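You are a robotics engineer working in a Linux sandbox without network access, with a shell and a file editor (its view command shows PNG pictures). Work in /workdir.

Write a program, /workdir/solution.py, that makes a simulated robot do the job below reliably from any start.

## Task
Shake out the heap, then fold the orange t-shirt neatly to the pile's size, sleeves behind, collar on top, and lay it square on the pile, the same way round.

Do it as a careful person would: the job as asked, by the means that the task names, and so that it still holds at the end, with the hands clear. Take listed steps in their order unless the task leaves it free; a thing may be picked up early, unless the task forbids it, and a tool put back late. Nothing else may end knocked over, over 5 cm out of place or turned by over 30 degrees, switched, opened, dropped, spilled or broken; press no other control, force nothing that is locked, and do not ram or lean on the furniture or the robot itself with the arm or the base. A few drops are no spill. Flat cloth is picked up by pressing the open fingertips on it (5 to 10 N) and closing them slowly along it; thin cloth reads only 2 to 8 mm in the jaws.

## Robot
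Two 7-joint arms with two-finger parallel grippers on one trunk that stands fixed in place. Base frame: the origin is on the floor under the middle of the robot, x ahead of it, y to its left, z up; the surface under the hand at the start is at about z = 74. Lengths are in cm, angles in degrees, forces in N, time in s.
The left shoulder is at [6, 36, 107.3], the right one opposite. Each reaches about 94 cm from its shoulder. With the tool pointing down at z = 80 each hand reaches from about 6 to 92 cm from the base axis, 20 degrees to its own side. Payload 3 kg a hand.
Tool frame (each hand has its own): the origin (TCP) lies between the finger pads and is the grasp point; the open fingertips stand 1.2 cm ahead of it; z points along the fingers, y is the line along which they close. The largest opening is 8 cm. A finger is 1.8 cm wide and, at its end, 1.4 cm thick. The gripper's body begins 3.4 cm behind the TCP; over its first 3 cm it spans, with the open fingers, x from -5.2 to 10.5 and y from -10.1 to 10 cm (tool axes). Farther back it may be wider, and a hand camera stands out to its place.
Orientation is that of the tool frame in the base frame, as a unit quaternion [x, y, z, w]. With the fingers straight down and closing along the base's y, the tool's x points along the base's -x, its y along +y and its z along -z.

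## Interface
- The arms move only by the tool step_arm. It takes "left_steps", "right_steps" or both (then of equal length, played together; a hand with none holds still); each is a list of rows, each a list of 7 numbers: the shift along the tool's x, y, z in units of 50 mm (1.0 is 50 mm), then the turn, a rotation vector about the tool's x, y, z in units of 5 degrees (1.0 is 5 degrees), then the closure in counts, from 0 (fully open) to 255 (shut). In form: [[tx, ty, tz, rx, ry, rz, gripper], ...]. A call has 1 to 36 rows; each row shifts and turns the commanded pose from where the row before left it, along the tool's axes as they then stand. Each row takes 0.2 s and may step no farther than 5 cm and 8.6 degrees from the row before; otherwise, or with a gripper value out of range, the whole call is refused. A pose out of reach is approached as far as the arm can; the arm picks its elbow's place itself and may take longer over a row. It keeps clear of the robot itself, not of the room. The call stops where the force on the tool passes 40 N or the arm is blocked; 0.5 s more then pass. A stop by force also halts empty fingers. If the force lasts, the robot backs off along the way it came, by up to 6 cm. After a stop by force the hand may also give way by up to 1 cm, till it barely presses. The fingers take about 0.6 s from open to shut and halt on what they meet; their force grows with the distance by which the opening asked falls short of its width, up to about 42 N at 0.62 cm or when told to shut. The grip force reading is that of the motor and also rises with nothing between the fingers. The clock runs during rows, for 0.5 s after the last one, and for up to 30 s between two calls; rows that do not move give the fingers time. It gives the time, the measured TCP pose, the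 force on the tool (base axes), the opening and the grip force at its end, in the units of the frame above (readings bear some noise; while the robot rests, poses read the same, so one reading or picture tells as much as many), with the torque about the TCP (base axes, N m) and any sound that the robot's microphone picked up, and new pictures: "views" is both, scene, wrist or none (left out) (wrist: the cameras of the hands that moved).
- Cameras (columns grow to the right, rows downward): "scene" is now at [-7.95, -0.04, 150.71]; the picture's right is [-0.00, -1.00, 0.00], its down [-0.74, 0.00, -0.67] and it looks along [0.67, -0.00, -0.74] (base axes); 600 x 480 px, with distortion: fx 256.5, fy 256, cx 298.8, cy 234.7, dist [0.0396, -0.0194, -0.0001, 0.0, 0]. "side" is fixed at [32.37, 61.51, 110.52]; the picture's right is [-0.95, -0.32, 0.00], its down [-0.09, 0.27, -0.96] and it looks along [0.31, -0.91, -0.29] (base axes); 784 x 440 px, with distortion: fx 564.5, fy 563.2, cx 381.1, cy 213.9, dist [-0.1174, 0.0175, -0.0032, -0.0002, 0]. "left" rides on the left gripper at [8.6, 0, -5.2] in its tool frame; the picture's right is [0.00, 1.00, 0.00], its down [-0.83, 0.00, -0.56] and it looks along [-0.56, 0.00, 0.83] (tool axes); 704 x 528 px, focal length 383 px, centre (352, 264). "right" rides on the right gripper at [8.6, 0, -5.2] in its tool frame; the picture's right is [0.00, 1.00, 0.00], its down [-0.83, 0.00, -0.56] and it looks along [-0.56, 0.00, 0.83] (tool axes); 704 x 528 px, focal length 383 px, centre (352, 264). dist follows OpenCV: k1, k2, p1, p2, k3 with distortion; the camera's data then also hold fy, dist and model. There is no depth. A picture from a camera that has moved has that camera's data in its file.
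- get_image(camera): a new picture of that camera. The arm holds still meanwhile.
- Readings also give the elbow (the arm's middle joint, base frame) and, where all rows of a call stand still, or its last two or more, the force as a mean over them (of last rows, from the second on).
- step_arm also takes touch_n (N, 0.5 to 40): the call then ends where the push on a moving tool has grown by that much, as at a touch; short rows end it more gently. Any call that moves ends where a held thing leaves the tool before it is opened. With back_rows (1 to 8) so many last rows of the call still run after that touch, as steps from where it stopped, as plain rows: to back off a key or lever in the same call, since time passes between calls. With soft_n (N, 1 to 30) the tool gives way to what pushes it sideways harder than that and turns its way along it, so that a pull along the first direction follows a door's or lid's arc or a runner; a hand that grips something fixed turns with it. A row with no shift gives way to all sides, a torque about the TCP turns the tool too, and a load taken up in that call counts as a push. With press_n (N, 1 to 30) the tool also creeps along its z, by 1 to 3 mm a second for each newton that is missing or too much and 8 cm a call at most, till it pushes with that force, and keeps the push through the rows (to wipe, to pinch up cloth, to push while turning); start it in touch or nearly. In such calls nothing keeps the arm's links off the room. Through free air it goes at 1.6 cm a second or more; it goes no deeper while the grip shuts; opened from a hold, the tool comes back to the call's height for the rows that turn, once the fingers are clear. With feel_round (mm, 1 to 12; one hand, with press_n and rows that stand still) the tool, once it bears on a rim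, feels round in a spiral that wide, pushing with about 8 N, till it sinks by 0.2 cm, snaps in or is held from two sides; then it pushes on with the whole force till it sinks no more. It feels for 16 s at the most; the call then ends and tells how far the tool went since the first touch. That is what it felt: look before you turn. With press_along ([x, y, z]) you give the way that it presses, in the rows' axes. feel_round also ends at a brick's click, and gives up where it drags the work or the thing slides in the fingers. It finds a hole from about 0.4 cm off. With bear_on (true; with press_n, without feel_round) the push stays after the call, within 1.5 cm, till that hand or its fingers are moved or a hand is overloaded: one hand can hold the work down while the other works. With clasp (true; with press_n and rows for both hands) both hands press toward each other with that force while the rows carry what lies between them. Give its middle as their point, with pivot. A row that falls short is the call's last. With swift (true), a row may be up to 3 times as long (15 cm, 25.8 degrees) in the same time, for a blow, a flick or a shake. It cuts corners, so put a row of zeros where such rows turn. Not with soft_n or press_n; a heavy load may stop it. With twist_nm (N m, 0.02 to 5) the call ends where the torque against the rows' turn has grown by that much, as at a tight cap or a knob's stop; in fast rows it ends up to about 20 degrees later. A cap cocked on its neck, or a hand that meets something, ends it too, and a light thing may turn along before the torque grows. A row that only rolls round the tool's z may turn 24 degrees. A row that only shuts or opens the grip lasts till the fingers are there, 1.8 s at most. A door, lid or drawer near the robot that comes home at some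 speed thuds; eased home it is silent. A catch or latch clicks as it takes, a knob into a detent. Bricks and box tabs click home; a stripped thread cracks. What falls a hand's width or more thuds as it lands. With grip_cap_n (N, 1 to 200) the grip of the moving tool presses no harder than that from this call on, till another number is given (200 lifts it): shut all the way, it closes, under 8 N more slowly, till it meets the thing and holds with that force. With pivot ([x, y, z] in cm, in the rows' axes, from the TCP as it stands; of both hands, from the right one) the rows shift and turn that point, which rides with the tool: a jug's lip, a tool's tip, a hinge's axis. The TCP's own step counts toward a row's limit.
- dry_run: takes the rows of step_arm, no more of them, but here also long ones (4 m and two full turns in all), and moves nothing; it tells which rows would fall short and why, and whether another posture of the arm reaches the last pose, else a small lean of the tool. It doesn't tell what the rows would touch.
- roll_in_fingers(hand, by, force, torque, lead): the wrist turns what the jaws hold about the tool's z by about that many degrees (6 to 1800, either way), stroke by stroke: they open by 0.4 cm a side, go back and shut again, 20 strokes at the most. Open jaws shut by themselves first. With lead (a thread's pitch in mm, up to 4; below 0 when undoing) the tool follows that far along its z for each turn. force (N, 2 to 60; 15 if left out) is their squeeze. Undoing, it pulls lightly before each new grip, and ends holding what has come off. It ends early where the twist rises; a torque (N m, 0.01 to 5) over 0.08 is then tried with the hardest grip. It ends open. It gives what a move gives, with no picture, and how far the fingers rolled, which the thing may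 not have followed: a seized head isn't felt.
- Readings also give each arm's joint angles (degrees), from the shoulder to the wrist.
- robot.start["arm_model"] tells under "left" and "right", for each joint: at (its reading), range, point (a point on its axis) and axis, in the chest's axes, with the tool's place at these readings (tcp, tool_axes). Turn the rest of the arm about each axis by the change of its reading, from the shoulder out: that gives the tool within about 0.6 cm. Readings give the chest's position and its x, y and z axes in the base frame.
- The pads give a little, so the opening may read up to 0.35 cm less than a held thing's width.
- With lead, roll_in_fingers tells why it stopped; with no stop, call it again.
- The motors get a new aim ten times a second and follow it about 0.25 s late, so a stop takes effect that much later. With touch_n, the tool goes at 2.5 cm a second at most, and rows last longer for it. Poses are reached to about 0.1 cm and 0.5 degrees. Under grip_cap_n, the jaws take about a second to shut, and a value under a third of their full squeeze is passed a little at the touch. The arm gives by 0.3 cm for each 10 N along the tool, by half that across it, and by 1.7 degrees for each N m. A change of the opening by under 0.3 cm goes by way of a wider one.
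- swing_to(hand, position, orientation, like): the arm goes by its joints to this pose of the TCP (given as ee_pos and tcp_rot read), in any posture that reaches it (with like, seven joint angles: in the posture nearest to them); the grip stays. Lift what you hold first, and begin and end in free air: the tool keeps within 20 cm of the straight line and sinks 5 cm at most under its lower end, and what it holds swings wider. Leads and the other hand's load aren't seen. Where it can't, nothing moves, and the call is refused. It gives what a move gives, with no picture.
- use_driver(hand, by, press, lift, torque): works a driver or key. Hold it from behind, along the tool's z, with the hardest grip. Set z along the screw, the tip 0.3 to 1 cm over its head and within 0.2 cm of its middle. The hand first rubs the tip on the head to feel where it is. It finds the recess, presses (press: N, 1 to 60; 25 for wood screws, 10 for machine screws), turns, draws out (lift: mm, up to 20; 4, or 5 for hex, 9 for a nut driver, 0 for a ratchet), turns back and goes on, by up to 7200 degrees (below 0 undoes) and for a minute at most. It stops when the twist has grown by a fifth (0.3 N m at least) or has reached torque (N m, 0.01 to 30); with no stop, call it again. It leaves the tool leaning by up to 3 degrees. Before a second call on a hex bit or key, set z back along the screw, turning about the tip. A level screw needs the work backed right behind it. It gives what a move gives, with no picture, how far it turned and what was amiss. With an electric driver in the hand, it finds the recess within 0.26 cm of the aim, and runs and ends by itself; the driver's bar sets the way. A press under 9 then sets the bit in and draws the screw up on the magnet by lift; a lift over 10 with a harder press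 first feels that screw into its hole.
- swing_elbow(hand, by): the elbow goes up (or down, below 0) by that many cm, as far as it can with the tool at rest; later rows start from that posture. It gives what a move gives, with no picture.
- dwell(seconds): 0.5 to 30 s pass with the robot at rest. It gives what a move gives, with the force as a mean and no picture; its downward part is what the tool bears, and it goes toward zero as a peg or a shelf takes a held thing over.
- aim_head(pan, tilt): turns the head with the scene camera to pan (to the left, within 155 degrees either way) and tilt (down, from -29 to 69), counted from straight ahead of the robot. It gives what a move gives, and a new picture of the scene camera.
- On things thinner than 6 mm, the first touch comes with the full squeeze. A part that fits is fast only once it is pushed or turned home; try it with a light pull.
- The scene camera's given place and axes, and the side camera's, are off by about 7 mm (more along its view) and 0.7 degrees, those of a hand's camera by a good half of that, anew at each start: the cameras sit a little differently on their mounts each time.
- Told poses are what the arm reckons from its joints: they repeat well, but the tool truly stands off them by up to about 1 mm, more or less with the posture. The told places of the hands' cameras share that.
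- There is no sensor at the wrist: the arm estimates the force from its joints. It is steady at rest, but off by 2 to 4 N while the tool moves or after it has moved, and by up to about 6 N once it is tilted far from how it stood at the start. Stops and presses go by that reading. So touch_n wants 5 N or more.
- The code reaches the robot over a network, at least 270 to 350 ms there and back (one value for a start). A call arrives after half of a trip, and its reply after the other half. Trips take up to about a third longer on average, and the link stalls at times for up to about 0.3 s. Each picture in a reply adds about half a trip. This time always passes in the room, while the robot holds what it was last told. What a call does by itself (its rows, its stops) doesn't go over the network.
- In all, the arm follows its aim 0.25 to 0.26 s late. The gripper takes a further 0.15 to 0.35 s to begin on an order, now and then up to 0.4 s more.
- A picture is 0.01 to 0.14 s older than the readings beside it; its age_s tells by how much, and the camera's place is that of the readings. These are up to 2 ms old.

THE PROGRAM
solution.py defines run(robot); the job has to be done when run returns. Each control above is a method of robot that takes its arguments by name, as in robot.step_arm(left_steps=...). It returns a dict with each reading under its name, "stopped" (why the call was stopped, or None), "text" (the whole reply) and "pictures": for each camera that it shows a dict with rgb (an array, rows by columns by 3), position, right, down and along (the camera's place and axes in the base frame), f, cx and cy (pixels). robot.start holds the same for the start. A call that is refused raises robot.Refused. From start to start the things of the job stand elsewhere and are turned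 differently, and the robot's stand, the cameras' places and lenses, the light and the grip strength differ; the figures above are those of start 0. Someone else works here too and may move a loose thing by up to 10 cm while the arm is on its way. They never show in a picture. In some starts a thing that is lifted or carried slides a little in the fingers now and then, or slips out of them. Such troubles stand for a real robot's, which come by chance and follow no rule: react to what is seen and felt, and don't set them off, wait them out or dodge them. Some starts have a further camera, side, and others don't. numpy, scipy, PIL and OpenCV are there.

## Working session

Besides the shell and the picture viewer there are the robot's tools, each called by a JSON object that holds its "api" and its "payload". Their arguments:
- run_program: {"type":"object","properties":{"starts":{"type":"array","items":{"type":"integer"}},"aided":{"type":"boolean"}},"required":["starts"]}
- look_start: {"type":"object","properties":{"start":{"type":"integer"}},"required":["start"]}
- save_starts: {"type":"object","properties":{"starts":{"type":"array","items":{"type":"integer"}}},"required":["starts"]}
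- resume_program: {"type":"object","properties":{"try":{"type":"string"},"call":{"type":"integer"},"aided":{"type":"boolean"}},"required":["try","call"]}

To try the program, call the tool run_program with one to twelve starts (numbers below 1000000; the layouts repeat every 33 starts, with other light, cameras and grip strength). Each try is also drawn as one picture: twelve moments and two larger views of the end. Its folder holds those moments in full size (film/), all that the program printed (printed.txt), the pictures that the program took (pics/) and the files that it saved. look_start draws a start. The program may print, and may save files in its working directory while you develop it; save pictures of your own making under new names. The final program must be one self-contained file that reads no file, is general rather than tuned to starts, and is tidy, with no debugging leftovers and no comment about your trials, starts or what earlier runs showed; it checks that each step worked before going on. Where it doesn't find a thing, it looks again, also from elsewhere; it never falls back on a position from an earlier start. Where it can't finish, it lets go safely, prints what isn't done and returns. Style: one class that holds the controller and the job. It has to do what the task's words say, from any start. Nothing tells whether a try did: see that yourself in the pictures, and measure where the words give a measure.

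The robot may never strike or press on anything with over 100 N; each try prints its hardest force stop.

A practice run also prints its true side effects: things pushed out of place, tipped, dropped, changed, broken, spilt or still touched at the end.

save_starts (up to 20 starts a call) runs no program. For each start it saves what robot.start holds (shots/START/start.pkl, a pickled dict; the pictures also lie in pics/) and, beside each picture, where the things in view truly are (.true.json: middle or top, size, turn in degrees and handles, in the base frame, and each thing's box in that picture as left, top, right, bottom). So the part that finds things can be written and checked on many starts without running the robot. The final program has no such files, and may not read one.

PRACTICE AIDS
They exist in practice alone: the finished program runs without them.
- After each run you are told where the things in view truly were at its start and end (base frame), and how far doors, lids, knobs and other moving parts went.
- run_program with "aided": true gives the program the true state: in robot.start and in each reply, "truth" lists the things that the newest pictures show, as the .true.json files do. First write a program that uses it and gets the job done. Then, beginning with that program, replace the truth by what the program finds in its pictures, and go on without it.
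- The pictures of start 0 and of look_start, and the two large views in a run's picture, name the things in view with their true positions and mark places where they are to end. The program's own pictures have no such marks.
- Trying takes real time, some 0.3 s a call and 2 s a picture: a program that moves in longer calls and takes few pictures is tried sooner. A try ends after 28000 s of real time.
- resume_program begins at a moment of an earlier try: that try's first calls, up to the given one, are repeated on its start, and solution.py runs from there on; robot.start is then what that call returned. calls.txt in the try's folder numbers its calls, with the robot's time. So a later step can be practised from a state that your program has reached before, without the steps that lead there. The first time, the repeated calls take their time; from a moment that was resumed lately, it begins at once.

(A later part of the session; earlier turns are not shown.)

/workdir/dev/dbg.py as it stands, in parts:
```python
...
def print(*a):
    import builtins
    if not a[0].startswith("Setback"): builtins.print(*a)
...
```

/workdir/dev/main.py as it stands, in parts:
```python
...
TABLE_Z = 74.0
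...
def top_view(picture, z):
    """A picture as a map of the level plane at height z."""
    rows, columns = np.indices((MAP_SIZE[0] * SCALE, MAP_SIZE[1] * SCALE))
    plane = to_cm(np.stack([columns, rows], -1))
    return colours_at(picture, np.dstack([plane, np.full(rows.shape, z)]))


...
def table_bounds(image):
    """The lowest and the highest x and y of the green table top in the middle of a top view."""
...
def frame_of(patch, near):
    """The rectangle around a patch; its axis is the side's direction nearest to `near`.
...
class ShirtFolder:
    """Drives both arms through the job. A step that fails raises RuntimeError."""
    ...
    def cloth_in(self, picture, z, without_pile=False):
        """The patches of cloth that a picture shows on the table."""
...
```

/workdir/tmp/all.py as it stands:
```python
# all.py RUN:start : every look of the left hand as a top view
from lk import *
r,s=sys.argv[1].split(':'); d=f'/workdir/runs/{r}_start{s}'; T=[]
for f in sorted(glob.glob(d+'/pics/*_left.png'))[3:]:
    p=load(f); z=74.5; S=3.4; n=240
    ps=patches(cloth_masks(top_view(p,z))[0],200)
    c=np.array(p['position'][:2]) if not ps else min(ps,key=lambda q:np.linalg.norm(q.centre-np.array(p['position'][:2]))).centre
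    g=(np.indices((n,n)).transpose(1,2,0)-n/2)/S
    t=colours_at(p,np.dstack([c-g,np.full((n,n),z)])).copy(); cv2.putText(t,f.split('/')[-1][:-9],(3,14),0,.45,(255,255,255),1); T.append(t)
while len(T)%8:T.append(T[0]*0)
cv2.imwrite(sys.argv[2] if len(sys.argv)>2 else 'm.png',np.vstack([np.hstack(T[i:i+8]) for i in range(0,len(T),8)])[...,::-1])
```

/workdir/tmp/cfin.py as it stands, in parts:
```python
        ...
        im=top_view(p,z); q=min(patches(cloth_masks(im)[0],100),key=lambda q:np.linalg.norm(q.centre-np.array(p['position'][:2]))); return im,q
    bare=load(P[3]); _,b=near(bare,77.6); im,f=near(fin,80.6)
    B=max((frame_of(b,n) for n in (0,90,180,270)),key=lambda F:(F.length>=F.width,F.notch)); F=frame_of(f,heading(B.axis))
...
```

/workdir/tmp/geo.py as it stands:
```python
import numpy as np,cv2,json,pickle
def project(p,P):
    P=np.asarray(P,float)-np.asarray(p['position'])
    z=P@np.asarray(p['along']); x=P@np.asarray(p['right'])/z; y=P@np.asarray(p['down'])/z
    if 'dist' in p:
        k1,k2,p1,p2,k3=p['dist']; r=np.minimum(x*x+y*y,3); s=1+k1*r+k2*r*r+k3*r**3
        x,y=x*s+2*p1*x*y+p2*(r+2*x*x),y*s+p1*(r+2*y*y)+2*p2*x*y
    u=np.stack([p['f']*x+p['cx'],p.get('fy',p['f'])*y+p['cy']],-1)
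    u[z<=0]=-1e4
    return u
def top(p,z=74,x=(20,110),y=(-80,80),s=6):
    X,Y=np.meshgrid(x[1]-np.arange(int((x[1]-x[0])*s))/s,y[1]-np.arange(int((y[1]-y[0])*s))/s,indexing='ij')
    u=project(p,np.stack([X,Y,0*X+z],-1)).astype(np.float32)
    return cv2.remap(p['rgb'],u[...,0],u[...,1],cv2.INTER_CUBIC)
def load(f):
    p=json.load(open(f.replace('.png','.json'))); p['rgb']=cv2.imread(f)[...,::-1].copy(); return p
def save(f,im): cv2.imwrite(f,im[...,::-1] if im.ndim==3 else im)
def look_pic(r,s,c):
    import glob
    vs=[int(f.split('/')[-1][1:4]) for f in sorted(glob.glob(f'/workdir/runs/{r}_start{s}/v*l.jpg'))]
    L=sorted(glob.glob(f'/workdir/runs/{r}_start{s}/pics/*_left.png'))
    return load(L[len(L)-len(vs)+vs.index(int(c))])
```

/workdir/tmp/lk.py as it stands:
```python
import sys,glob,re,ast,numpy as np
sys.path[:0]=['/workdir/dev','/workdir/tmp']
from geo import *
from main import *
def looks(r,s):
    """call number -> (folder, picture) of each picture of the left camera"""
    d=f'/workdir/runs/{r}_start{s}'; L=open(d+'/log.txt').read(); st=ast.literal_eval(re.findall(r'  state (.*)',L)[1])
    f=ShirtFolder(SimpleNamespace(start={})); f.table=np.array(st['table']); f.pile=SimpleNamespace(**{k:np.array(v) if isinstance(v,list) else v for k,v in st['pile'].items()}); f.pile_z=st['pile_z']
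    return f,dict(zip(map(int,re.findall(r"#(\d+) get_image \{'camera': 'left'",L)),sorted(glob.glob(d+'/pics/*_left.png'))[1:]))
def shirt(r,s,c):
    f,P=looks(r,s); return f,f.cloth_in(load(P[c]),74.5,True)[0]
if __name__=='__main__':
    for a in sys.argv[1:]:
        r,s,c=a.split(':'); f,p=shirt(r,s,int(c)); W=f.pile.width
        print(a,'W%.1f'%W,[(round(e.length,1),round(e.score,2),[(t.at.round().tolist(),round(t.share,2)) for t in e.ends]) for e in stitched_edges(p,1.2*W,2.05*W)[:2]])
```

```bash
cd /workdir/tmp; ls ../runs/044_start217/pics | grep png | head -30 | tr '\n' ' '; head -40 ../runs/044_start217/calls.txt | tr '\n' ';'; echo; python3 cfin.py 044
```

```text
000_left.png 000_right.png 000_scene.png 000_side.png 001_scene.png 005_right.png 007_right.png 016_right.png 023_scene.png 028_right.png 030_right.png 038_right.png 043_left.png 046_left.png 047_left.png 064_left.png 084_left.png 103_left.png 123_left.png 153_left.png 168_left.png 183_left.png 197_left.png 210_left.png 215_right.png 242_right.png 1 0.2 s get_image;2 3.7 s swing_to;3 6.5 s swing_to;4 6.8 s get_image;5 9.5 s swing_to;6 9.8 s get_image;7 12.5 s step_arm;8 19.8 s step_arm;9 20.9 s step_arm;10 22.8 s step_arm;11 25.2 s swing_to;12 25.5 s get_image;13 26.9 s step_arm;14 31.5 s step_arm;15 32.6 s step_arm;16 36.8 s step_arm;17 37.1 s get_image;18 39.3 s swing_to;19 41.1 s step_arm;20 43.5 s swing_to;21 43.8 s get_image;22 47.2 s swing_to;23 47.5 s get_image;24 50.2 s step_arm;25 54.7 s step_arm;26 55.9 s step_arm;27 57.8 s step_arm;28 60.0 s swing_to;29 60.4 s get_image;30 65.1 s swing_to;31 67.0 s step_arm;32 69.9 s swing_to;33 70.2 s get_image;34 73.3 s swing_to;35 73.7 s get_image;36 74.3 s get_image;37 78.1 s step_arm;38 82.4 s step_arm;39 89.4 s step_arm;40 91.1 s step_arm;
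044_start212 10 pile 22.7 x 18.8 shirt 23.8 x 19.7 off [ 0.  -0.5] rot -4.1 fill 0.91 edges [0.5 0.6 1.  0.1]
044_start213 6 pile 22.2 x 18.4 shirt 23.4 x 17.6 off [ 0.4 -0.2] rot -0.1 fill 0.91 edges [ 0.2 -0.2  1.1 -0.5]
044_start214 6 pile 22.5 x 18.8 shirt 23.4 x 19.1 off [ 0.2 -0.2] rot 0.3 fill 0.92 edges [0.3 0.4 0.7 0. ]
044_start215 6 pile 22.5 x 18.6 shirt 23.2 x 18.4 off [-0.6 -0.2] rot 0.8 fill 0.93 edges [ 1.   0.  -0.2 -0.2]
044_start216 6 pile 22.7 x 18.9 shirt 23.9 x 19.3 off [ 0.1 -0.4] rot -0.5 fill 0.91 edges [ 0.4  0.6  0.9 -0.1]
044_start217 9 pile 20.2 x 19.7 shirt 18.6 x 24.1 off [-34.9 -14.9] rot 34.7 fill 0.92 edges [ 38.3  18.1 -32.7 -10.7]
044_start218 6 pile 22.3 x 19.0 shirt 22.8 x 19.5 off [-0.8  0.2] rot 0.1 fill 0.92 edges [ 1.1  0.1 -0.5  0.4]
044_start219 6 pile 22.1 x 18.5 shirt 22.7 x 18.1 off [0.2 0.1] rot -2.2 fill 0.93 edges [ 0.1 -0.1  0.8  0. ]
044_start220 6 pile 22.3 x 19.0 shirt 22.7 x 18.7 off [-0.2  0.5] rot 2.2 fill 0.92 edges [ 0.5 -0.5  0.3  0.4]
044_start221 6 pile 22.4 x 19.3 shirt 22.7 x 19.7 off [ 0.4 -0.4] rot 0.7 fill 0.91 edges [-0.2  0.6  0.6 -0.2]
044_start222 6 pile 22.2 x 18.4 shirt 22.8 x 18.6 off [-0.5 -0.2] rot 1.3 fill 0.91 edges [ 0.9  0.6 -0.2 -0.2]
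044_start223 6 pile 22.6 x 18.7 shirt 23.6 x 19.3 off [-0.6 -0.5] rot 1.6 fill 0.89 edges [ 1.2  0.7  0.2 -0.3]
```

View /workdir/tmp/m.png

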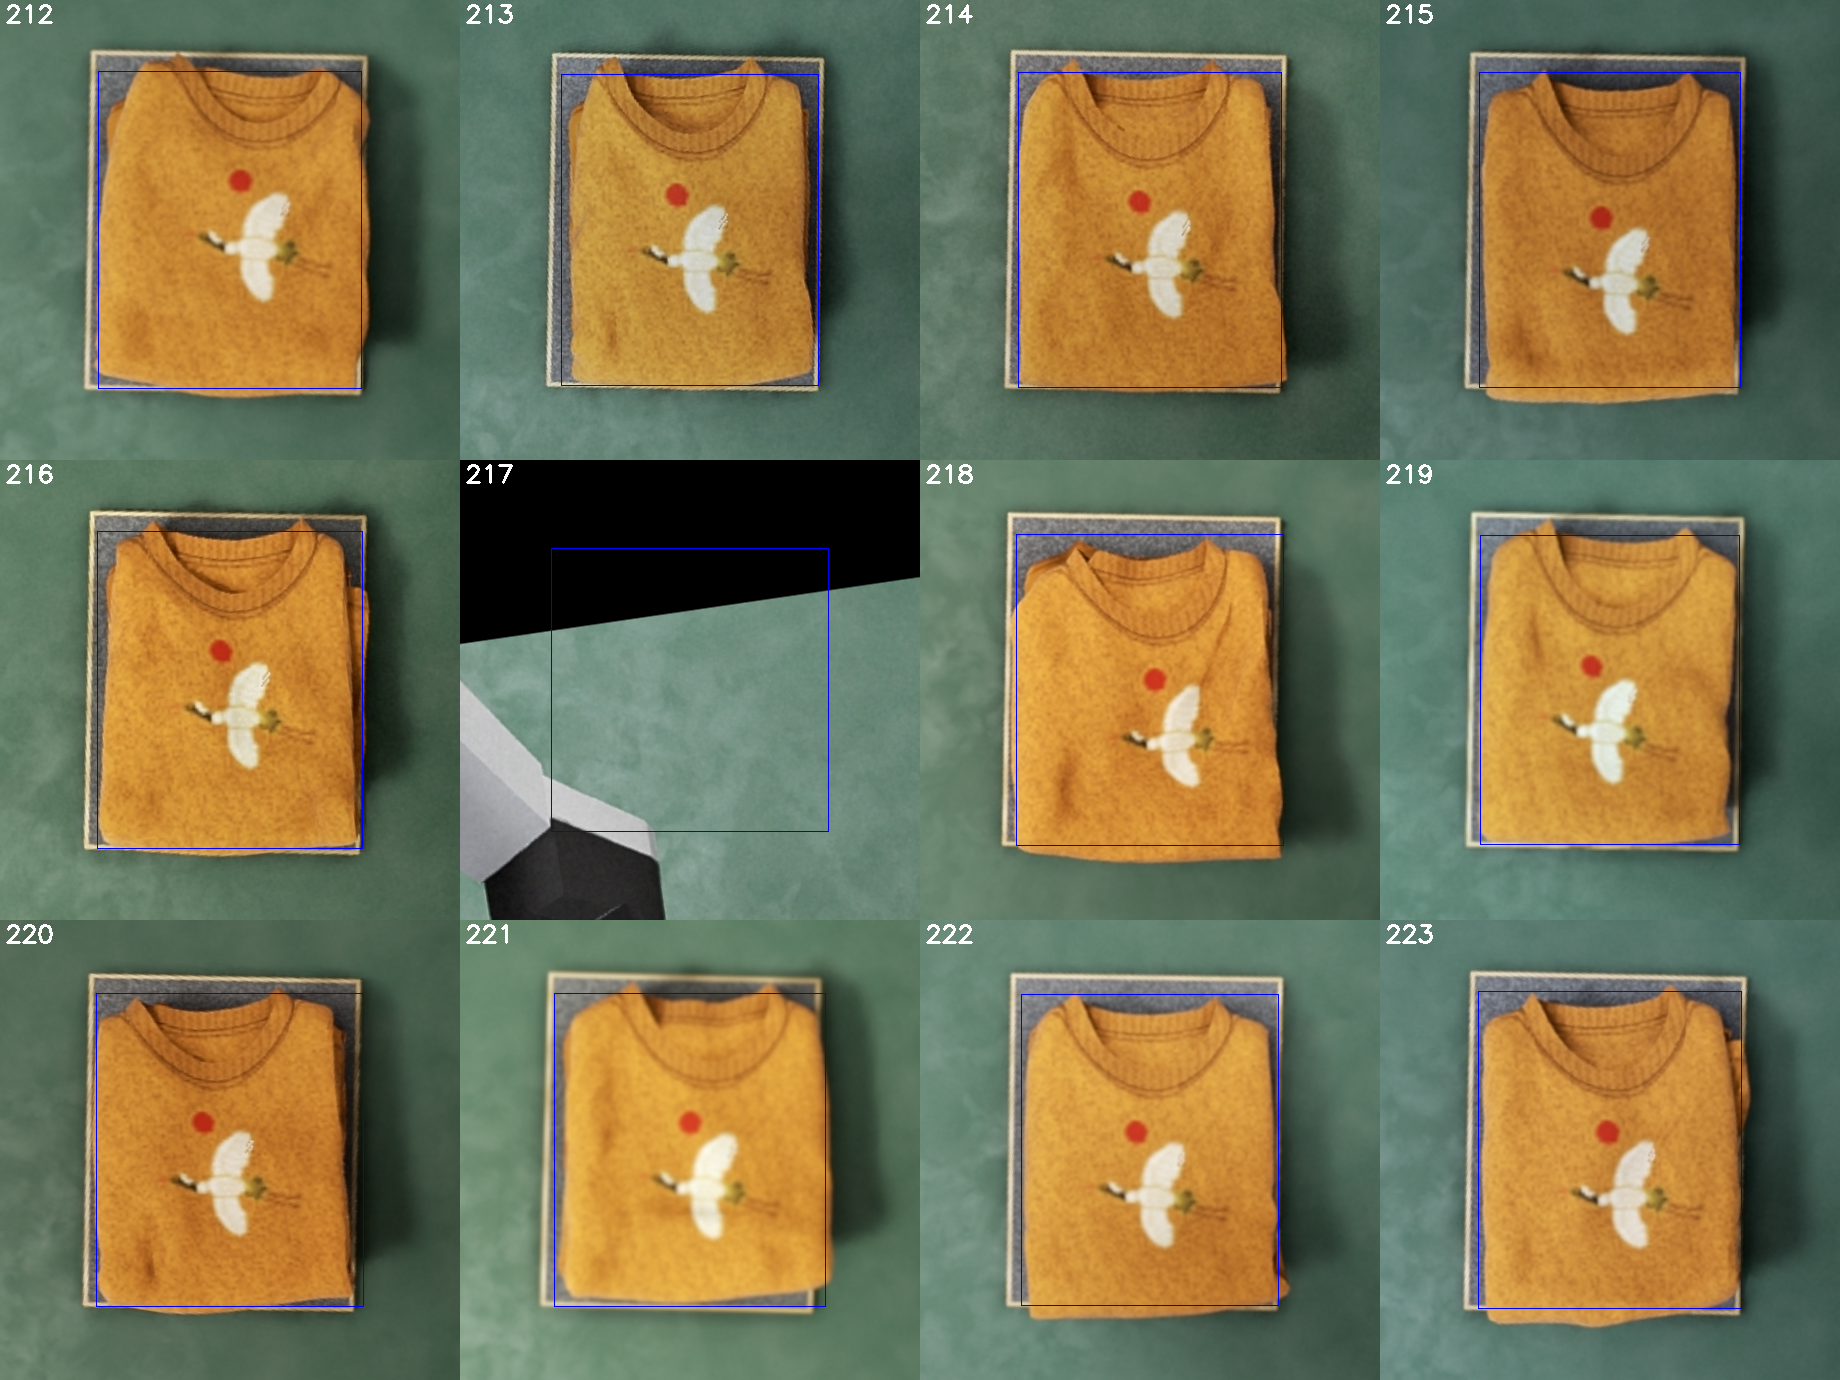

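```bash
cd /workdir/tmp; python3 - <<'E'
s=open('cfin.py').read()
s=s.replace("bare=load(P[3]);","first=sorted(glob.glob(d+'/pics/*_left.png'))[1]; bare=load([p for p in P if p<first][-1]);")
open('cfin.py','w').write(s)
import cv2,numpy as np
d='/workdir/runs/044_start217/pics/'
T=[cv2.resize(cv2.imread(d+n+'.png'),(640,500)) for n in ('001_scene','016_right','023_scene','038_right','215_right','242_right')]
cv2.imwrite('m2.png',np.vstack([np.hstack(T[:3]),np.hstack(T[3:])]))
E
python3 cfin.py 044 | grep 217; cat > t45.py <<'E'
from lk import *
out=[]
for f in sorted(glob.glob('/workdir/runs/0[34]*_start*/pics/00[01]_scene.png'))+['/workdir/runs/044_start217/pics/023_scene.png']:
    if '000_' in f: continue
    p=load(f); j=ShirtFolder(SimpleNamespace(start={})); j.table=table_bounds(top_view(p,TABLE_Z))
    F=sorted([frame_of(q,0) for q in j.cloth_in(p,77)[:2]],key=lambda F:F.centre[1])
    out.append((F[0].fill-F[-1].fill,f[14:30],[(x.centre.round().tolist(),round(x.area),round(float(x.fill),2)) for x in F]))
out.sort()
for o in out[:22]: print('%.2f'%o[0],*o[1:])
print(len(out),'heap max fill',max(o[2][-1][2] for o in out),'pile fills',np.sort([o[2][0][2] for o in out])[:40])
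E
python3 t45.py
```

```text
044_start217 9 pile 22.5 x 18.8 shirt 24.1 x 18.6 off [-0.2  0.4] rot -2.6 fill 0.92 edges [ 1.1 -0.5  0.9  0.4]
-0.00 044_start217/pic [([60.0, -65.0], 330, 0.74), ([63.0, -25.0], 349, 0.74)]
0.07 038_start153/pic [([60.0, -17.0], 490, 0.82), ([59.0, 10.0], 361, 0.75)]
0.07 032_start85/pics [([59.0, -64.0], 383, 0.81), ([62.0, -24.0], 355, 0.74)]
0.08 039_start30030/p [([61.0, -30.0], 513, 0.84), ([62.0, 7.0], 346, 0.76)]
0.09 035_start118/pic [([63.0, -61.0], 489, 0.85), ([65.0, -23.0], 359, 0.76)]
0.10 039_start8026/pi [([69.0, -49.0], 431, 0.84), ([69.0, -18.0], 365, 0.75)]
0.12 044_start221/pic [([56.0, -36.0], 445, 0.88), ([65.0, 0.0], 353, 0.76)]
0.12 035_start112/pic [([63.0, -37.0], 415, 0.88), ([66.0, 0.0], 340, 0.75)]
0.13 042_start207/pic [([60.0, -27.0], 480, 0.88), ([58.0, 10.0], 355, 0.75)]
0.13 042_start211/pic [([67.0, -35.0], 403, 0.88), ([69.0, 2.0], 338, 0.74)]
0.14 030_start20/pics [([57.0, -33.0], 498, 0.86), ([63.0, 6.0], 368, 0.73)]
0.14 038_start126/pic [([60.0, -27.0], 444, 0.89), ([66.0, 7.0], 365, 0.75)]
0.14 031_start47/pics [([64.0, -22.0], 466, 0.89), ([63.0, 6.0], 372, 0.75)]
0.15 041_start19/pics [([63.0, -64.0], 452, 0.9), ([65.0, -25.0], 347, 0.76)]
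0.15 041_start15/pics [([59.0, -28.0], 446, 0.9), ([64.0, 1.0], 365, 0.75)]
0.15 041_start29/pics [([71.0, -50.0], 485, 0.9), ([67.0, -8.0], 375, 0.75)]
0.15 034_start10/pics [([64.0, -26.0], 413, 0.9), ([62.0, 5.0], 334, 0.75)]
0.16 038_start125/pic [([58.0, -31.0], 450, 0.91), ([58.0, 6.0], 349, 0.75)]
0.16 042_start200/pic [([58.0, -26.0], 443, 0.91), ([60.0, 1.0], 355, 0.75)]
0.16 044_start216/pic [([56.0, -37.0], 468, 0.91), ([61.0, -4.0], 373, 0.75)]
0.16 041_start17/pics [([64.0, -39.0], 506, 0.91), ([60.0, -9.0], 378, 0.75)]
0.16 042_start205/pic [([69.0, -48.0], 457, 0.91), ([70.0, -16.0], 353, 0.75)]
127 heap max fill 0.76 pile fills [0.74 0.81 0.82 0.84 0.84 0.85 0.86 0.88 0.88 0.88 0.88 0.89 0.89 0.9
 0.9  0.9  0.9  0.9  0.9  0.91 0.91 0.91 0.91 0.91 0.91 0.91 0.91 0.91
 0.91 0.91 0.91 0.91 0.91 0.91 0.91 0.91 0.91 0.91 0.91 0.91]
```

View /workdir/tmp/m2.png

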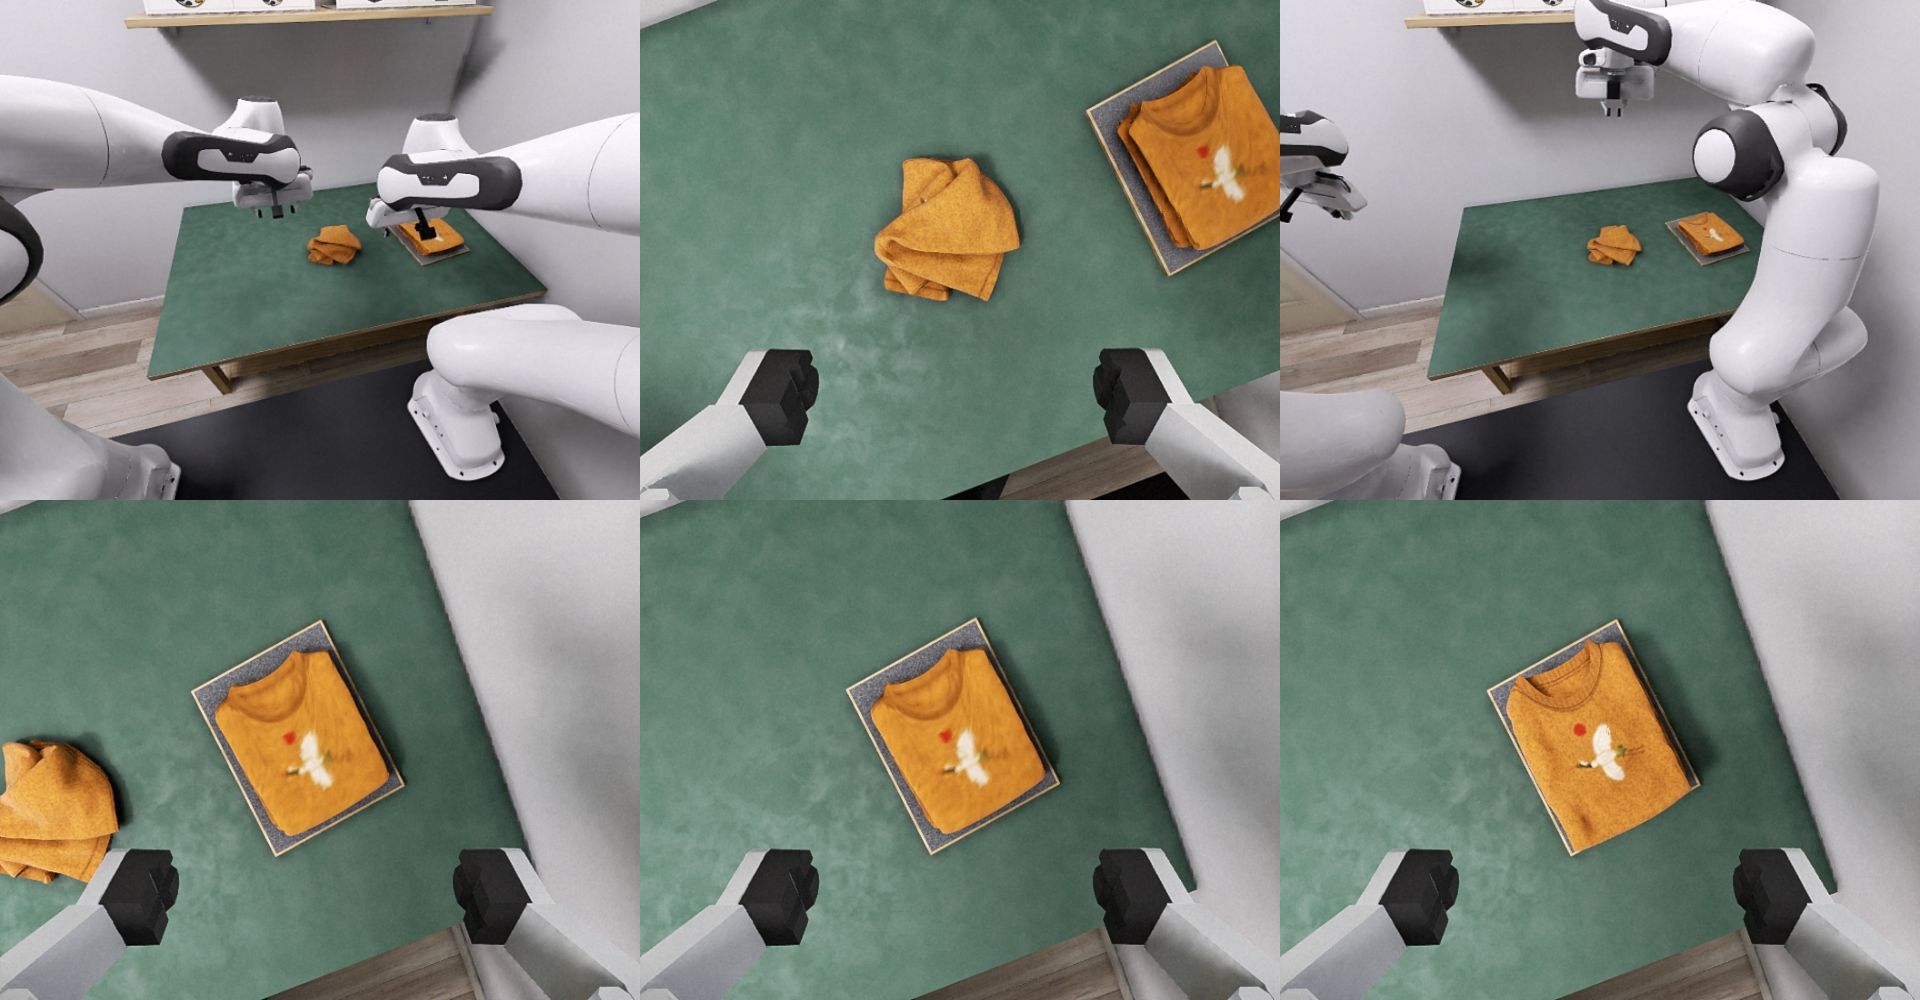

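{"api": "run_program", "payload": {"starts": [224,225,226,227,228,229,230,231,232,238,240,241]}}

```text
start 224: the program ran to its end; ended at 539 s after 188 calls; force stops 0; side effects: none; picture: runs/045_start224/film.png
truly, at the start (base frame, cm): orange painting t-shirt middle [61.0, 5.6, 76.2], its own corners (two of the hem, then the upper outer ends) [[56.0, 3.2, 74.3], [61.4, 6.2, 74.2], [64.3, -0.6, 74.1], [56.5, 17.1, 74.2]], the middle of its top edge [65.5, 9.1, 74.2], 22% lying open; folded orange t-shirt middle [58.4, -31.5, 78.1], turned -83.0 degrees; folded orange t-shirt middle [59.6, -30.6, 76.0], turned -85.0 degrees; shirt pile board middle [58.9, -31.0, 74.5], turned -84.0 degrees
truly, at the end (base frame, cm): orange painting t-shirt middle [57.0, -31.4, 80.4], its own corners (two of the hem, then the upper outer ends) [[66.9, -24.4, 80.5], [65.9, -34.5, 79.7], [60.5, -26.1, 81.0], [58.8, -36.3, 80.4]], the middle of its top edge [68.1, -28.3, 79.3], 27% lying open; folded orange t-shirt middle [58.4, -31.5, 78.1], turned -83.0 degrees; folded orange t-shirt middle [59.6, -30.5, 76.0], turned -86.0 degrees; shirt pile board middle [58.9, -31.0, 74.5], turned -84.0 degrees

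start 225: the program ran to its end; ended at 513 s after 174 calls; force stops 0; side effects: none; picture: runs/045_start225/film.png
truly, at the start (base frame, cm): orange painting t-shirt middle [65.8, 4.7, 76.2], its own corners (two of the hem, then the upper outer ends) [[60.7, 2.6, 74.3], [66.3, 5.3, 74.2], [68.7, -1.7, 74.1], [62.0, 16.4, 74.2]], the middle of its top edge [70.6, 8.0, 74.2], 22% lying open; folded orange t-shirt middle [58.3, -28.5, 78.1], turned -115.0 degrees; folded orange t-shirt middle [59.2, -28.0, 76.0], turned -118.0 degrees; shirt pile board middle [59.0, -28.3, 74.5], turned -116.0 degrees
truly, at the end (base frame, cm): orange painting t-shirt middle [57.0, -27.7, 80.5], its own corners (two of the hem, then the upper outer ends) [[66.9, -28.3, 79.9], [63.6, -35.7, 79.6], [62.7, -23.2, 82.0], [57.2, -33.1, 80.1]], the middle of its top edge [67.9, -33.3, 79.3], 27% lying open; folded orange t-shirt middle [58.3, -28.4, 78.1], turned -115.0 degrees; folded orange t-shirt middle [59.2, -28.0, 76.0], turned -118.0 degrees; shirt pile board middle [59.0, -28.3, 74.5], turned -116.0 degrees

start 226: the program ran to its end; ended at 491 s after 167 calls; force stops 0; side effects: none; picture: runs/045_start226/film.png
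truly, at the start (base frame, cm): orange painting t-shirt middle [66.5, 2.0, 76.2], its own corners (two of the hem, then the upper outer ends) [[61.4, -0.3, 74.3], [66.9, 2.6, 74.2], [69.7, -4.2, 74.1], [62.2, 13.5, 74.2]], the middle of its top edge [71.1, 5.5, 74.2], 22% lying open; folded orange t-shirt middle [58.8, -35.9, 78.1], turned -83.0 degrees; folded orange t-shirt middle [60.0, -35.0, 76.0], turned -86.0 degrees; shirt pile board middle [59.3, -35.4, 74.5], turned -85.0 degrees
truly, at the end (base frame, cm): orange painting t-shirt middle [56.5, -36.1, 80.4], its own corners (two of the hem, then the upper outer ends) [[66.1, -32.5, 80.1], [66.8, -40.9, 80.0], [58.7, -29.8, 81.1], [59.4, -41.2, 81.0]], the middle of its top edge [67.9, -35.4, 79.3], 26% lying open; folded orange t-shirt middle [58.8, -35.9, 78.1], turned -83.0 degrees; folded orange t-shirt middle [60.0, -35.0, 76.0], turned -86.0 degrees; shirt pile board middle [59.3, -35.4, 74.5], turned -85.0 degrees

start 227: the program ran to its end; ended at 460 s after 154 calls; force stops 0; side effects: none; picture: runs/045_start227/film.png
truly, at the start (base frame, cm): orange painting t-shirt middle [66.8, -9.0, 76.2], its own corners (two of the hem, then the upper outer ends) [[61.8, -11.4, 74.3], [67.2, -8.4, 74.2], [70.1, -15.2, 74.1], [62.3, 2.5, 74.2]], the middle of its top edge [71.3, -5.5, 74.2], 22% lying open; folded orange t-shirt middle [68.5, -48.6, 78.1], turned -84.0 degrees; folded orange t-shirt middle [69.7, -47.8, 76.0], turned -87.0 degrees; shirt pile board middle [68.9, -48.0, 74.5], turned -86.0 degrees
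truly, at the end (base frame, cm): orange painting t-shirt middle [68.1, -49.2, 80.5], its own corners (two of the hem, then the upper outer ends) [[76.8, -44.5, 79.8], [76.2, -52.0, 80.1], [74.0, -47.6, 81.0], [71.6, -52.9, 80.5]], the middle of its top edge [79.7, -47.6, 80.2], 30% lying open; folded orange t-shirt middle [68.5, -48.5, 78.1], turned -84.0 degrees; folded orange t-shirt middle [69.7, -47.8, 76.0], turned -87.0 degrees; shirt pile board middle [68.9, -48.0, 74.5], turned -86.0 degrees

start 228: the program ran to its end; ended at 776 s after 262 calls; force stops 3, the hardest at 40 N; side effects: none; picture: runs/045_start228/film.png
truly, at the start (base frame, cm): orange painting t-shirt middle [62.3, -0.5, 76.2], its own corners (two of the hem, then the upper outer ends) [[57.1, -2.4, 74.3], [62.7, 0.0, 74.2], [65.0, -7.0, 74.1], [58.9, 11.3, 74.2]], the middle of its top edge [67.2, 2.6, 74.2], 22% lying open; folded orange t-shirt middle [59.3, -34.0, 78.1], turned -89.0 degrees; folded orange t-shirt middle [60.3, -33.6, 76.0], turned -92.0 degrees; shirt pile board middle [59.8, -33.5, 74.5], turned -90.0 degrees
truly, at the end (base frame, cm): orange painting t-shirt middle [57.5, -33.7, 80.4], its own corners (two of the hem, then the upper outer ends) [[66.0, -30.8, 80.0], [65.5, -37.4, 79.3], [62.3, -27.7, 80.8], [58.6, -38.4, 80.0]], the middle of its top edge [70.0, -34.3, 79.5], 27% lying open; folded orange t-shirt middle [59.3, -34.0, 78.1], turned -89.0 degrees; folded orange t-shirt middle [60.3, -33.6, 76.0], turned -92.0 degrees; shirt pile board middle [59.8, -33.5, 74.5], turned -91.0 degrees

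start 229: the program ran to its end; ended at 531 s after 181 calls; force stops 1, the hardest at 40 N; side effects: none; picture: runs/045_start229/film.png
truly, at the start (base frame, cm): orange painting t-shirt middle [64.3, 6.9, 76.2], its own corners (two of the hem, then the upper outer ends) [[59.2, 4.6, 74.3], [64.7, 7.5, 74.2], [67.5, 0.7, 74.1], [59.9, 18.4, 74.2]], the middle of its top edge [68.9, 10.4, 74.2], 22% lying open; folded orange t-shirt middle [59.0, -24.1, 78.1], turned -63.0 degrees; folded orange t-shirt middle [59.7, -23.6, 76.0], turned -66.0 degrees; shirt pile board middle [59.3, -23.4, 74.5], turned -65.0 degrees
truly, at the end (base frame, cm): orange painting t-shirt middle [57.5, -24.2, 80.3], its own corners (two of the hem, then the upper outer ends) [[63.1, -16.2, 80.0], [67.7, -24.3, 79.7], [58.6, -17.0, 81.1], [61.3, -26.9, 80.0]], the middle of its top edge [68.3, -18.2, 79.3], 29% lying open; folded orange t-shirt middle [59.0, -24.1, 78.1], turned -63.0 degrees; folded orange t-shirt middle [59.7, -23.6, 76.0], turned -66.0 degrees; shirt pile board middle [59.3, -23.4, 74.5], turned -65.0 degrees

start 230: the program ran to its end; ended at 494 s after 172 calls; force stops 2, the hardest at 40 N; side effects: none; picture: runs/045_start230/film.png
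truly, at the start (base frame, cm): orange painting t-shirt middle [59.2, 5.4, 76.2], its own corners (two of the hem, then the upper outer ends) [[54.6, 2.4, 74.3], [59.5, 6.1, 74.2], [63.3, -0.2, 74.1], [53.2, 16.2, 74.2]], the middle of its top edge [63.2, 9.6, 74.2], 22% lying open; folded orange t-shirt middle [61.8, -27.2, 78.1], turned -71.0 degrees; folded orange t-shirt middle [62.7, -26.2, 76.0], turned -73.0 degrees; shirt pile board middle [62.2, -26.6, 74.5], turned -72.0 degrees
truly, at the end (base frame, cm): orange painting t-shirt middle [60.5, -27.4, 80.3], its own corners (two of the hem, then the upper outer ends) [[68.4, -20.8, 79.8], [69.1, -24.9, 80.1], [62.2, -20.7, 80.7], [63.5, -32.4, 80.0]], the middle of its top edge [71.7, -24.2, 79.6], 26% lying open; folded orange t-shirt middle [61.8, -27.2, 78.1], turned -71.0 degrees; folded orange t-shirt middle [62.7, -26.2, 76.0], turned -73.0 degrees; shirt pile board middle [62.2, -26.6, 74.5], turned -72.0 degrees

start 231: the program ran to its end; ended at 502 s after 176 calls; force stops 0; side effects: none; picture: runs/045_start231/film.png
truly, at the start (base frame, cm): orange painting t-shirt middle [63.2, 6.9, 76.2], its own corners (two of the hem, then the upper outer ends) [[58.2, 4.5, 74.3], [63.6, 7.5, 74.2], [66.6, 0.8, 74.1], [58.5, 18.3, 74.2]], the middle of its top edge [67.7, 10.5, 74.2], 22% lying open; folded orange t-shirt middle [63.5, -30.5, 78.1], turned -83.0 degrees; folded orange t-shirt middle [64.6, -29.6, 76.0], turned -86.0 degrees; shirt pile board middle [63.9, -30.0, 74.5], turned -85.0 degrees
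truly, at the end (base frame, cm): orange painting t-shirt middle [62.3, -30.4, 80.4], its own corners (two of the hem, then the upper outer ends) [[70.5, -26.7, 79.6], [71.6, -32.0, 79.5], [66.7, -25.2, 81.2], [65.3, -34.4, 80.1]], the middle of its top edge [75.0, -29.7, 79.7], 28% lying open; folded orange t-shirt middle [63.5, -30.5, 78.1], turned -83.0 degrees; folded orange t-shirt middle [64.6, -29.6, 76.0], turned -86.0 degrees; shirt pile board middle [63.9, -30.0, 74.5], turned -85.0 degrees

start 232: the program ran to its end; ended at 467 s after 154 calls; force stops 0; side effects: none; picture: runs/045_start232/film.png
truly, at the start (base frame, cm): orange painting t-shirt middle [60.0, 1.5, 76.2], its own corners (two of the hem, then the upper outer ends) [[55.0, -1.0, 74.3], [60.4, 2.1, 74.2], [63.5, -4.6, 74.1], [55.2, 12.9, 74.2]], the middle of its top edge [64.5, 5.2, 74.2], 22% lying open; folded orange t-shirt middle [57.4, -38.6, 78.1], turned -75.0 degrees; folded orange t-shirt middle [58.4, -37.3, 76.0], turned -78.0 degrees; shirt pile board middle [57.8, -38.0, 74.5], turned -77.0 degrees
truly, at the end (base frame, cm): orange painting t-shirt middle [55.6, -38.6, 80.3], its own corners (two of the hem, then the upper outer ends) [[64.8, -32.0, 79.7], [65.4, -38.4, 80.3], [58.2, -33.2, 81.2], [57.9, -43.1, 80.0]], the middle of its top edge [66.3, -35.5, 79.3], 27% lying open; folded orange t-shirt middle [57.4, -38.5, 78.1], turned -75.0 degrees; folded orange t-shirt middle [58.4, -37.3, 76.0], turned -78.0 degrees; shirt pile board middle [57.8, -38.0, 74.5], turned -77.0 degrees

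start 238: the program ran to its end; ended at 1127 s after 380 calls; force stops 1, the hardest at 40 N; side effects: none; picture: runs/045_start238/film.png
truly, at the start (base frame, cm): orange painting t-shirt middle [70.6, -18.7, 76.2], its own corners (two of the hem, then the upper outer ends) [[65.4, -20.7, 74.3], [71.0, -18.2, 74.2], [73.5, -25.1, 74.1], [67.0, -7.0, 74.2]], the middle of its top edge [75.4, -15.5, 74.2], 22% lying open; folded orange t-shirt middle [68.0, -48.9, 78.1], turned -61.0 degrees; folded orange t-shirt middle [68.6, -48.4, 76.0], turned -63.0 degrees; shirt pile board middle [68.3, -48.2, 74.5], turned -62.0 degrees
truly, at the end (base frame, cm): orange painting t-shirt middle [66.6, -48.9, 80.4], its own corners (two of the hem, then the upper outer ends) [[71.0, -43.1, 79.6], [76.5, -51.4, 79.8], [68.5, -41.3, 81.3], [73.1, -51.3, 80.4]], the middle of its top edge [77.5, -42.7, 79.3], 29% lying open; folded orange t-shirt middle [68.0, -48.8, 78.1], turned -61.0 degrees; folded orange t-shirt middle [68.6, -48.4, 76.0], turned -63.0 degrees; shirt pile board middle [68.2, -48.2, 74.5], turned -62.0 degrees
Setback: the cloth is not in the fingers
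Setback: a fold came out uneven
Setback: a fold came out uneven

start 240: the program ran to its end; ended at 485 s after 166 calls; force stops 0; side effects: none; picture: runs/045_start240/film.png
truly, at the start (base frame, cm): orange painting t-shirt middle [58.0, 10.5, 76.2], its own corners (two of the hem, then the upper outer ends) [[53.4, 7.4, 74.3], [58.3, 11.2, 74.2], [62.2, 4.9, 74.1], [51.9, 21.2, 74.2]], the middle of its top edge [62.0, 14.7, 74.2], 22% lying open; folded orange t-shirt middle [59.3, -26.7, 78.1], turned -94.0 degrees; folded orange t-shirt middle [60.3, -26.8, 76.0], turned -97.0 degrees; shirt pile board middle [59.9, -26.3, 74.5], turned -96.0 degrees
truly, at the end (base frame, cm): orange painting t-shirt middle [58.2, -26.7, 80.3], its own corners (two of the hem, then the upper outer ends) [[68.8, -22.7, 79.8], [66.6, -30.3, 79.5], [63.0, -21.2, 80.7], [58.3, -31.5, 80.4]], the middle of its top edge [70.3, -28.3, 79.3], 27% lying open; folded orange t-shirt middle [59.3, -26.7, 78.1], turned -94.0 degrees; folded orange t-shirt middle [60.3, -26.8, 76.0], turned -97.0 degrees; shirt pile board middle [59.9, -26.3, 74.5], turned -96.0 degrees

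start 241: the program ran to its end; ended at 453 s after 151 calls; force stops 0; side effects: none; picture: runs/045_start241/film.png
truly, at the start (base frame, cm): orange painting t-shirt middle [63.5, 4.1, 76.2], its own corners (two of the hem, then the upper outer ends) [[58.4, 2.0, 74.3], [64.0, 4.7, 74.2], [66.6, -2.2, 74.1], [59.6, 15.8, 74.2]], the middle of its top edge [68.2, 7.4, 74.2], 22% lying open; folded orange t-shirt middle [64.6, -27.5, 78.1], turned -90.0 degrees; folded orange t-shirt middle [65.6, -27.2, 76.0], turned -93.0 degrees; shirt pile board middle [65.1, -27.0, 74.5], turned -91.0 degrees
truly, at the end (base frame, cm): orange painting t-shirt middle [63.0, -27.4, 80.4], its own corners (two of the hem, then the upper outer ends) [[74.1, -23.3, 80.1], [71.9, -31.4, 79.7], [67.2, -22.4, 80.7], [64.8, -33.3, 80.0]], the middle of its top edge [74.5, -26.3, 79.5], 27% lying open; folded orange t-shirt middle [64.6, -27.5, 78.1], turned -90.0 degrees; folded orange t-shirt middle [65.6, -27.2, 76.0], turned -93.0 degrees; shirt pile board middle [65.1, -27.0, 74.5], turned -91.0 degrees
```

```bash
cd /workdir/tmp; python3 cfin.py 045; python3 all.py 045:238 m238.png
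```

```text
045_start224 7 pile 22.1 x 18.6 shirt 22.3 x 19.2 off [-0.2  0.2] rot 2.8 fill 0.90 edges [0.3 0.6 0.1 0.6]
045_start225 7 pile 22.5 x 18.8 shirt 23.9 x 18.8 off [-0.2 -0.1] rot -0.7 fill 0.90 edges [ 0.9  0.   0.7 -0. ]
045_start226 6 pile 22.3 x 18.6 shirt 22.6 x 18.3 off [-0.8 -0.2] rot -1.6 fill 0.93 edges [ 0.9  0.3 -0.5 -0.2]
045_start227 6 pile 22.5 x 19.4 shirt 23.6 x 20.0 off [ 0.5 -0.6] rot -2.4 fill 0.92 edges [0.1 1.  1.1 0.1]
045_start228 7 pile 22.6 x 19.3 shirt 23.6 x 18.7 off [-0.2  0.2] rot -0.7 fill 0.92 edges [ 0.7 -0.3  0.4  0. ]
045_start229 6 pile 22.5 x 18.7 shirt 23.7 x 19.1 off [0.2 0.4] rot 1.3 fill 0.91 edges [0.4 0.1 1.  0.7]
045_start230 6 pile 22.2 x 18.5 shirt 22.6 x 18.4 off [-0.1 -0. ] rot -0.2 fill 0.92 edges [0.3 0.  0.2 0. ]
045_start231 6 pile 22.4 x 18.6 shirt 23.6 x 18.7 off [ 0.3 -0. ] rot 0.5 fill 0.92 edges [0.4 0.2 1.  0. ]
045_start232 6 pile 22.5 x 18.9 shirt 22.3 x 19.4 off [-0.6  0.1] rot -2.6 fill 0.94 edges [ 0.6  0.1 -0.5  0.8]
045_start238 8 pile 21.9 x 18.3 shirt 23.4 x 18.4 off [ 0.1 -0. ] rot -0.3 fill 0.93 edges [0.6 0.1 1.  0.1]
045_start240 6 pile 22.4 x 19.3 shirt 23.0 x 18.6 off [ 0.1 -0.1] rot 0.1 fill 0.93 edges [ 0.3 -0.2  0.5 -0.5]
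045_start241 6 pile 22.2 x 18.5 shirt 22.5 x 19.3 off [-0.4 -0. ] rot -2.8 fill 0.89 edges [ 0.6  0.1 -0.1  0.9]
```

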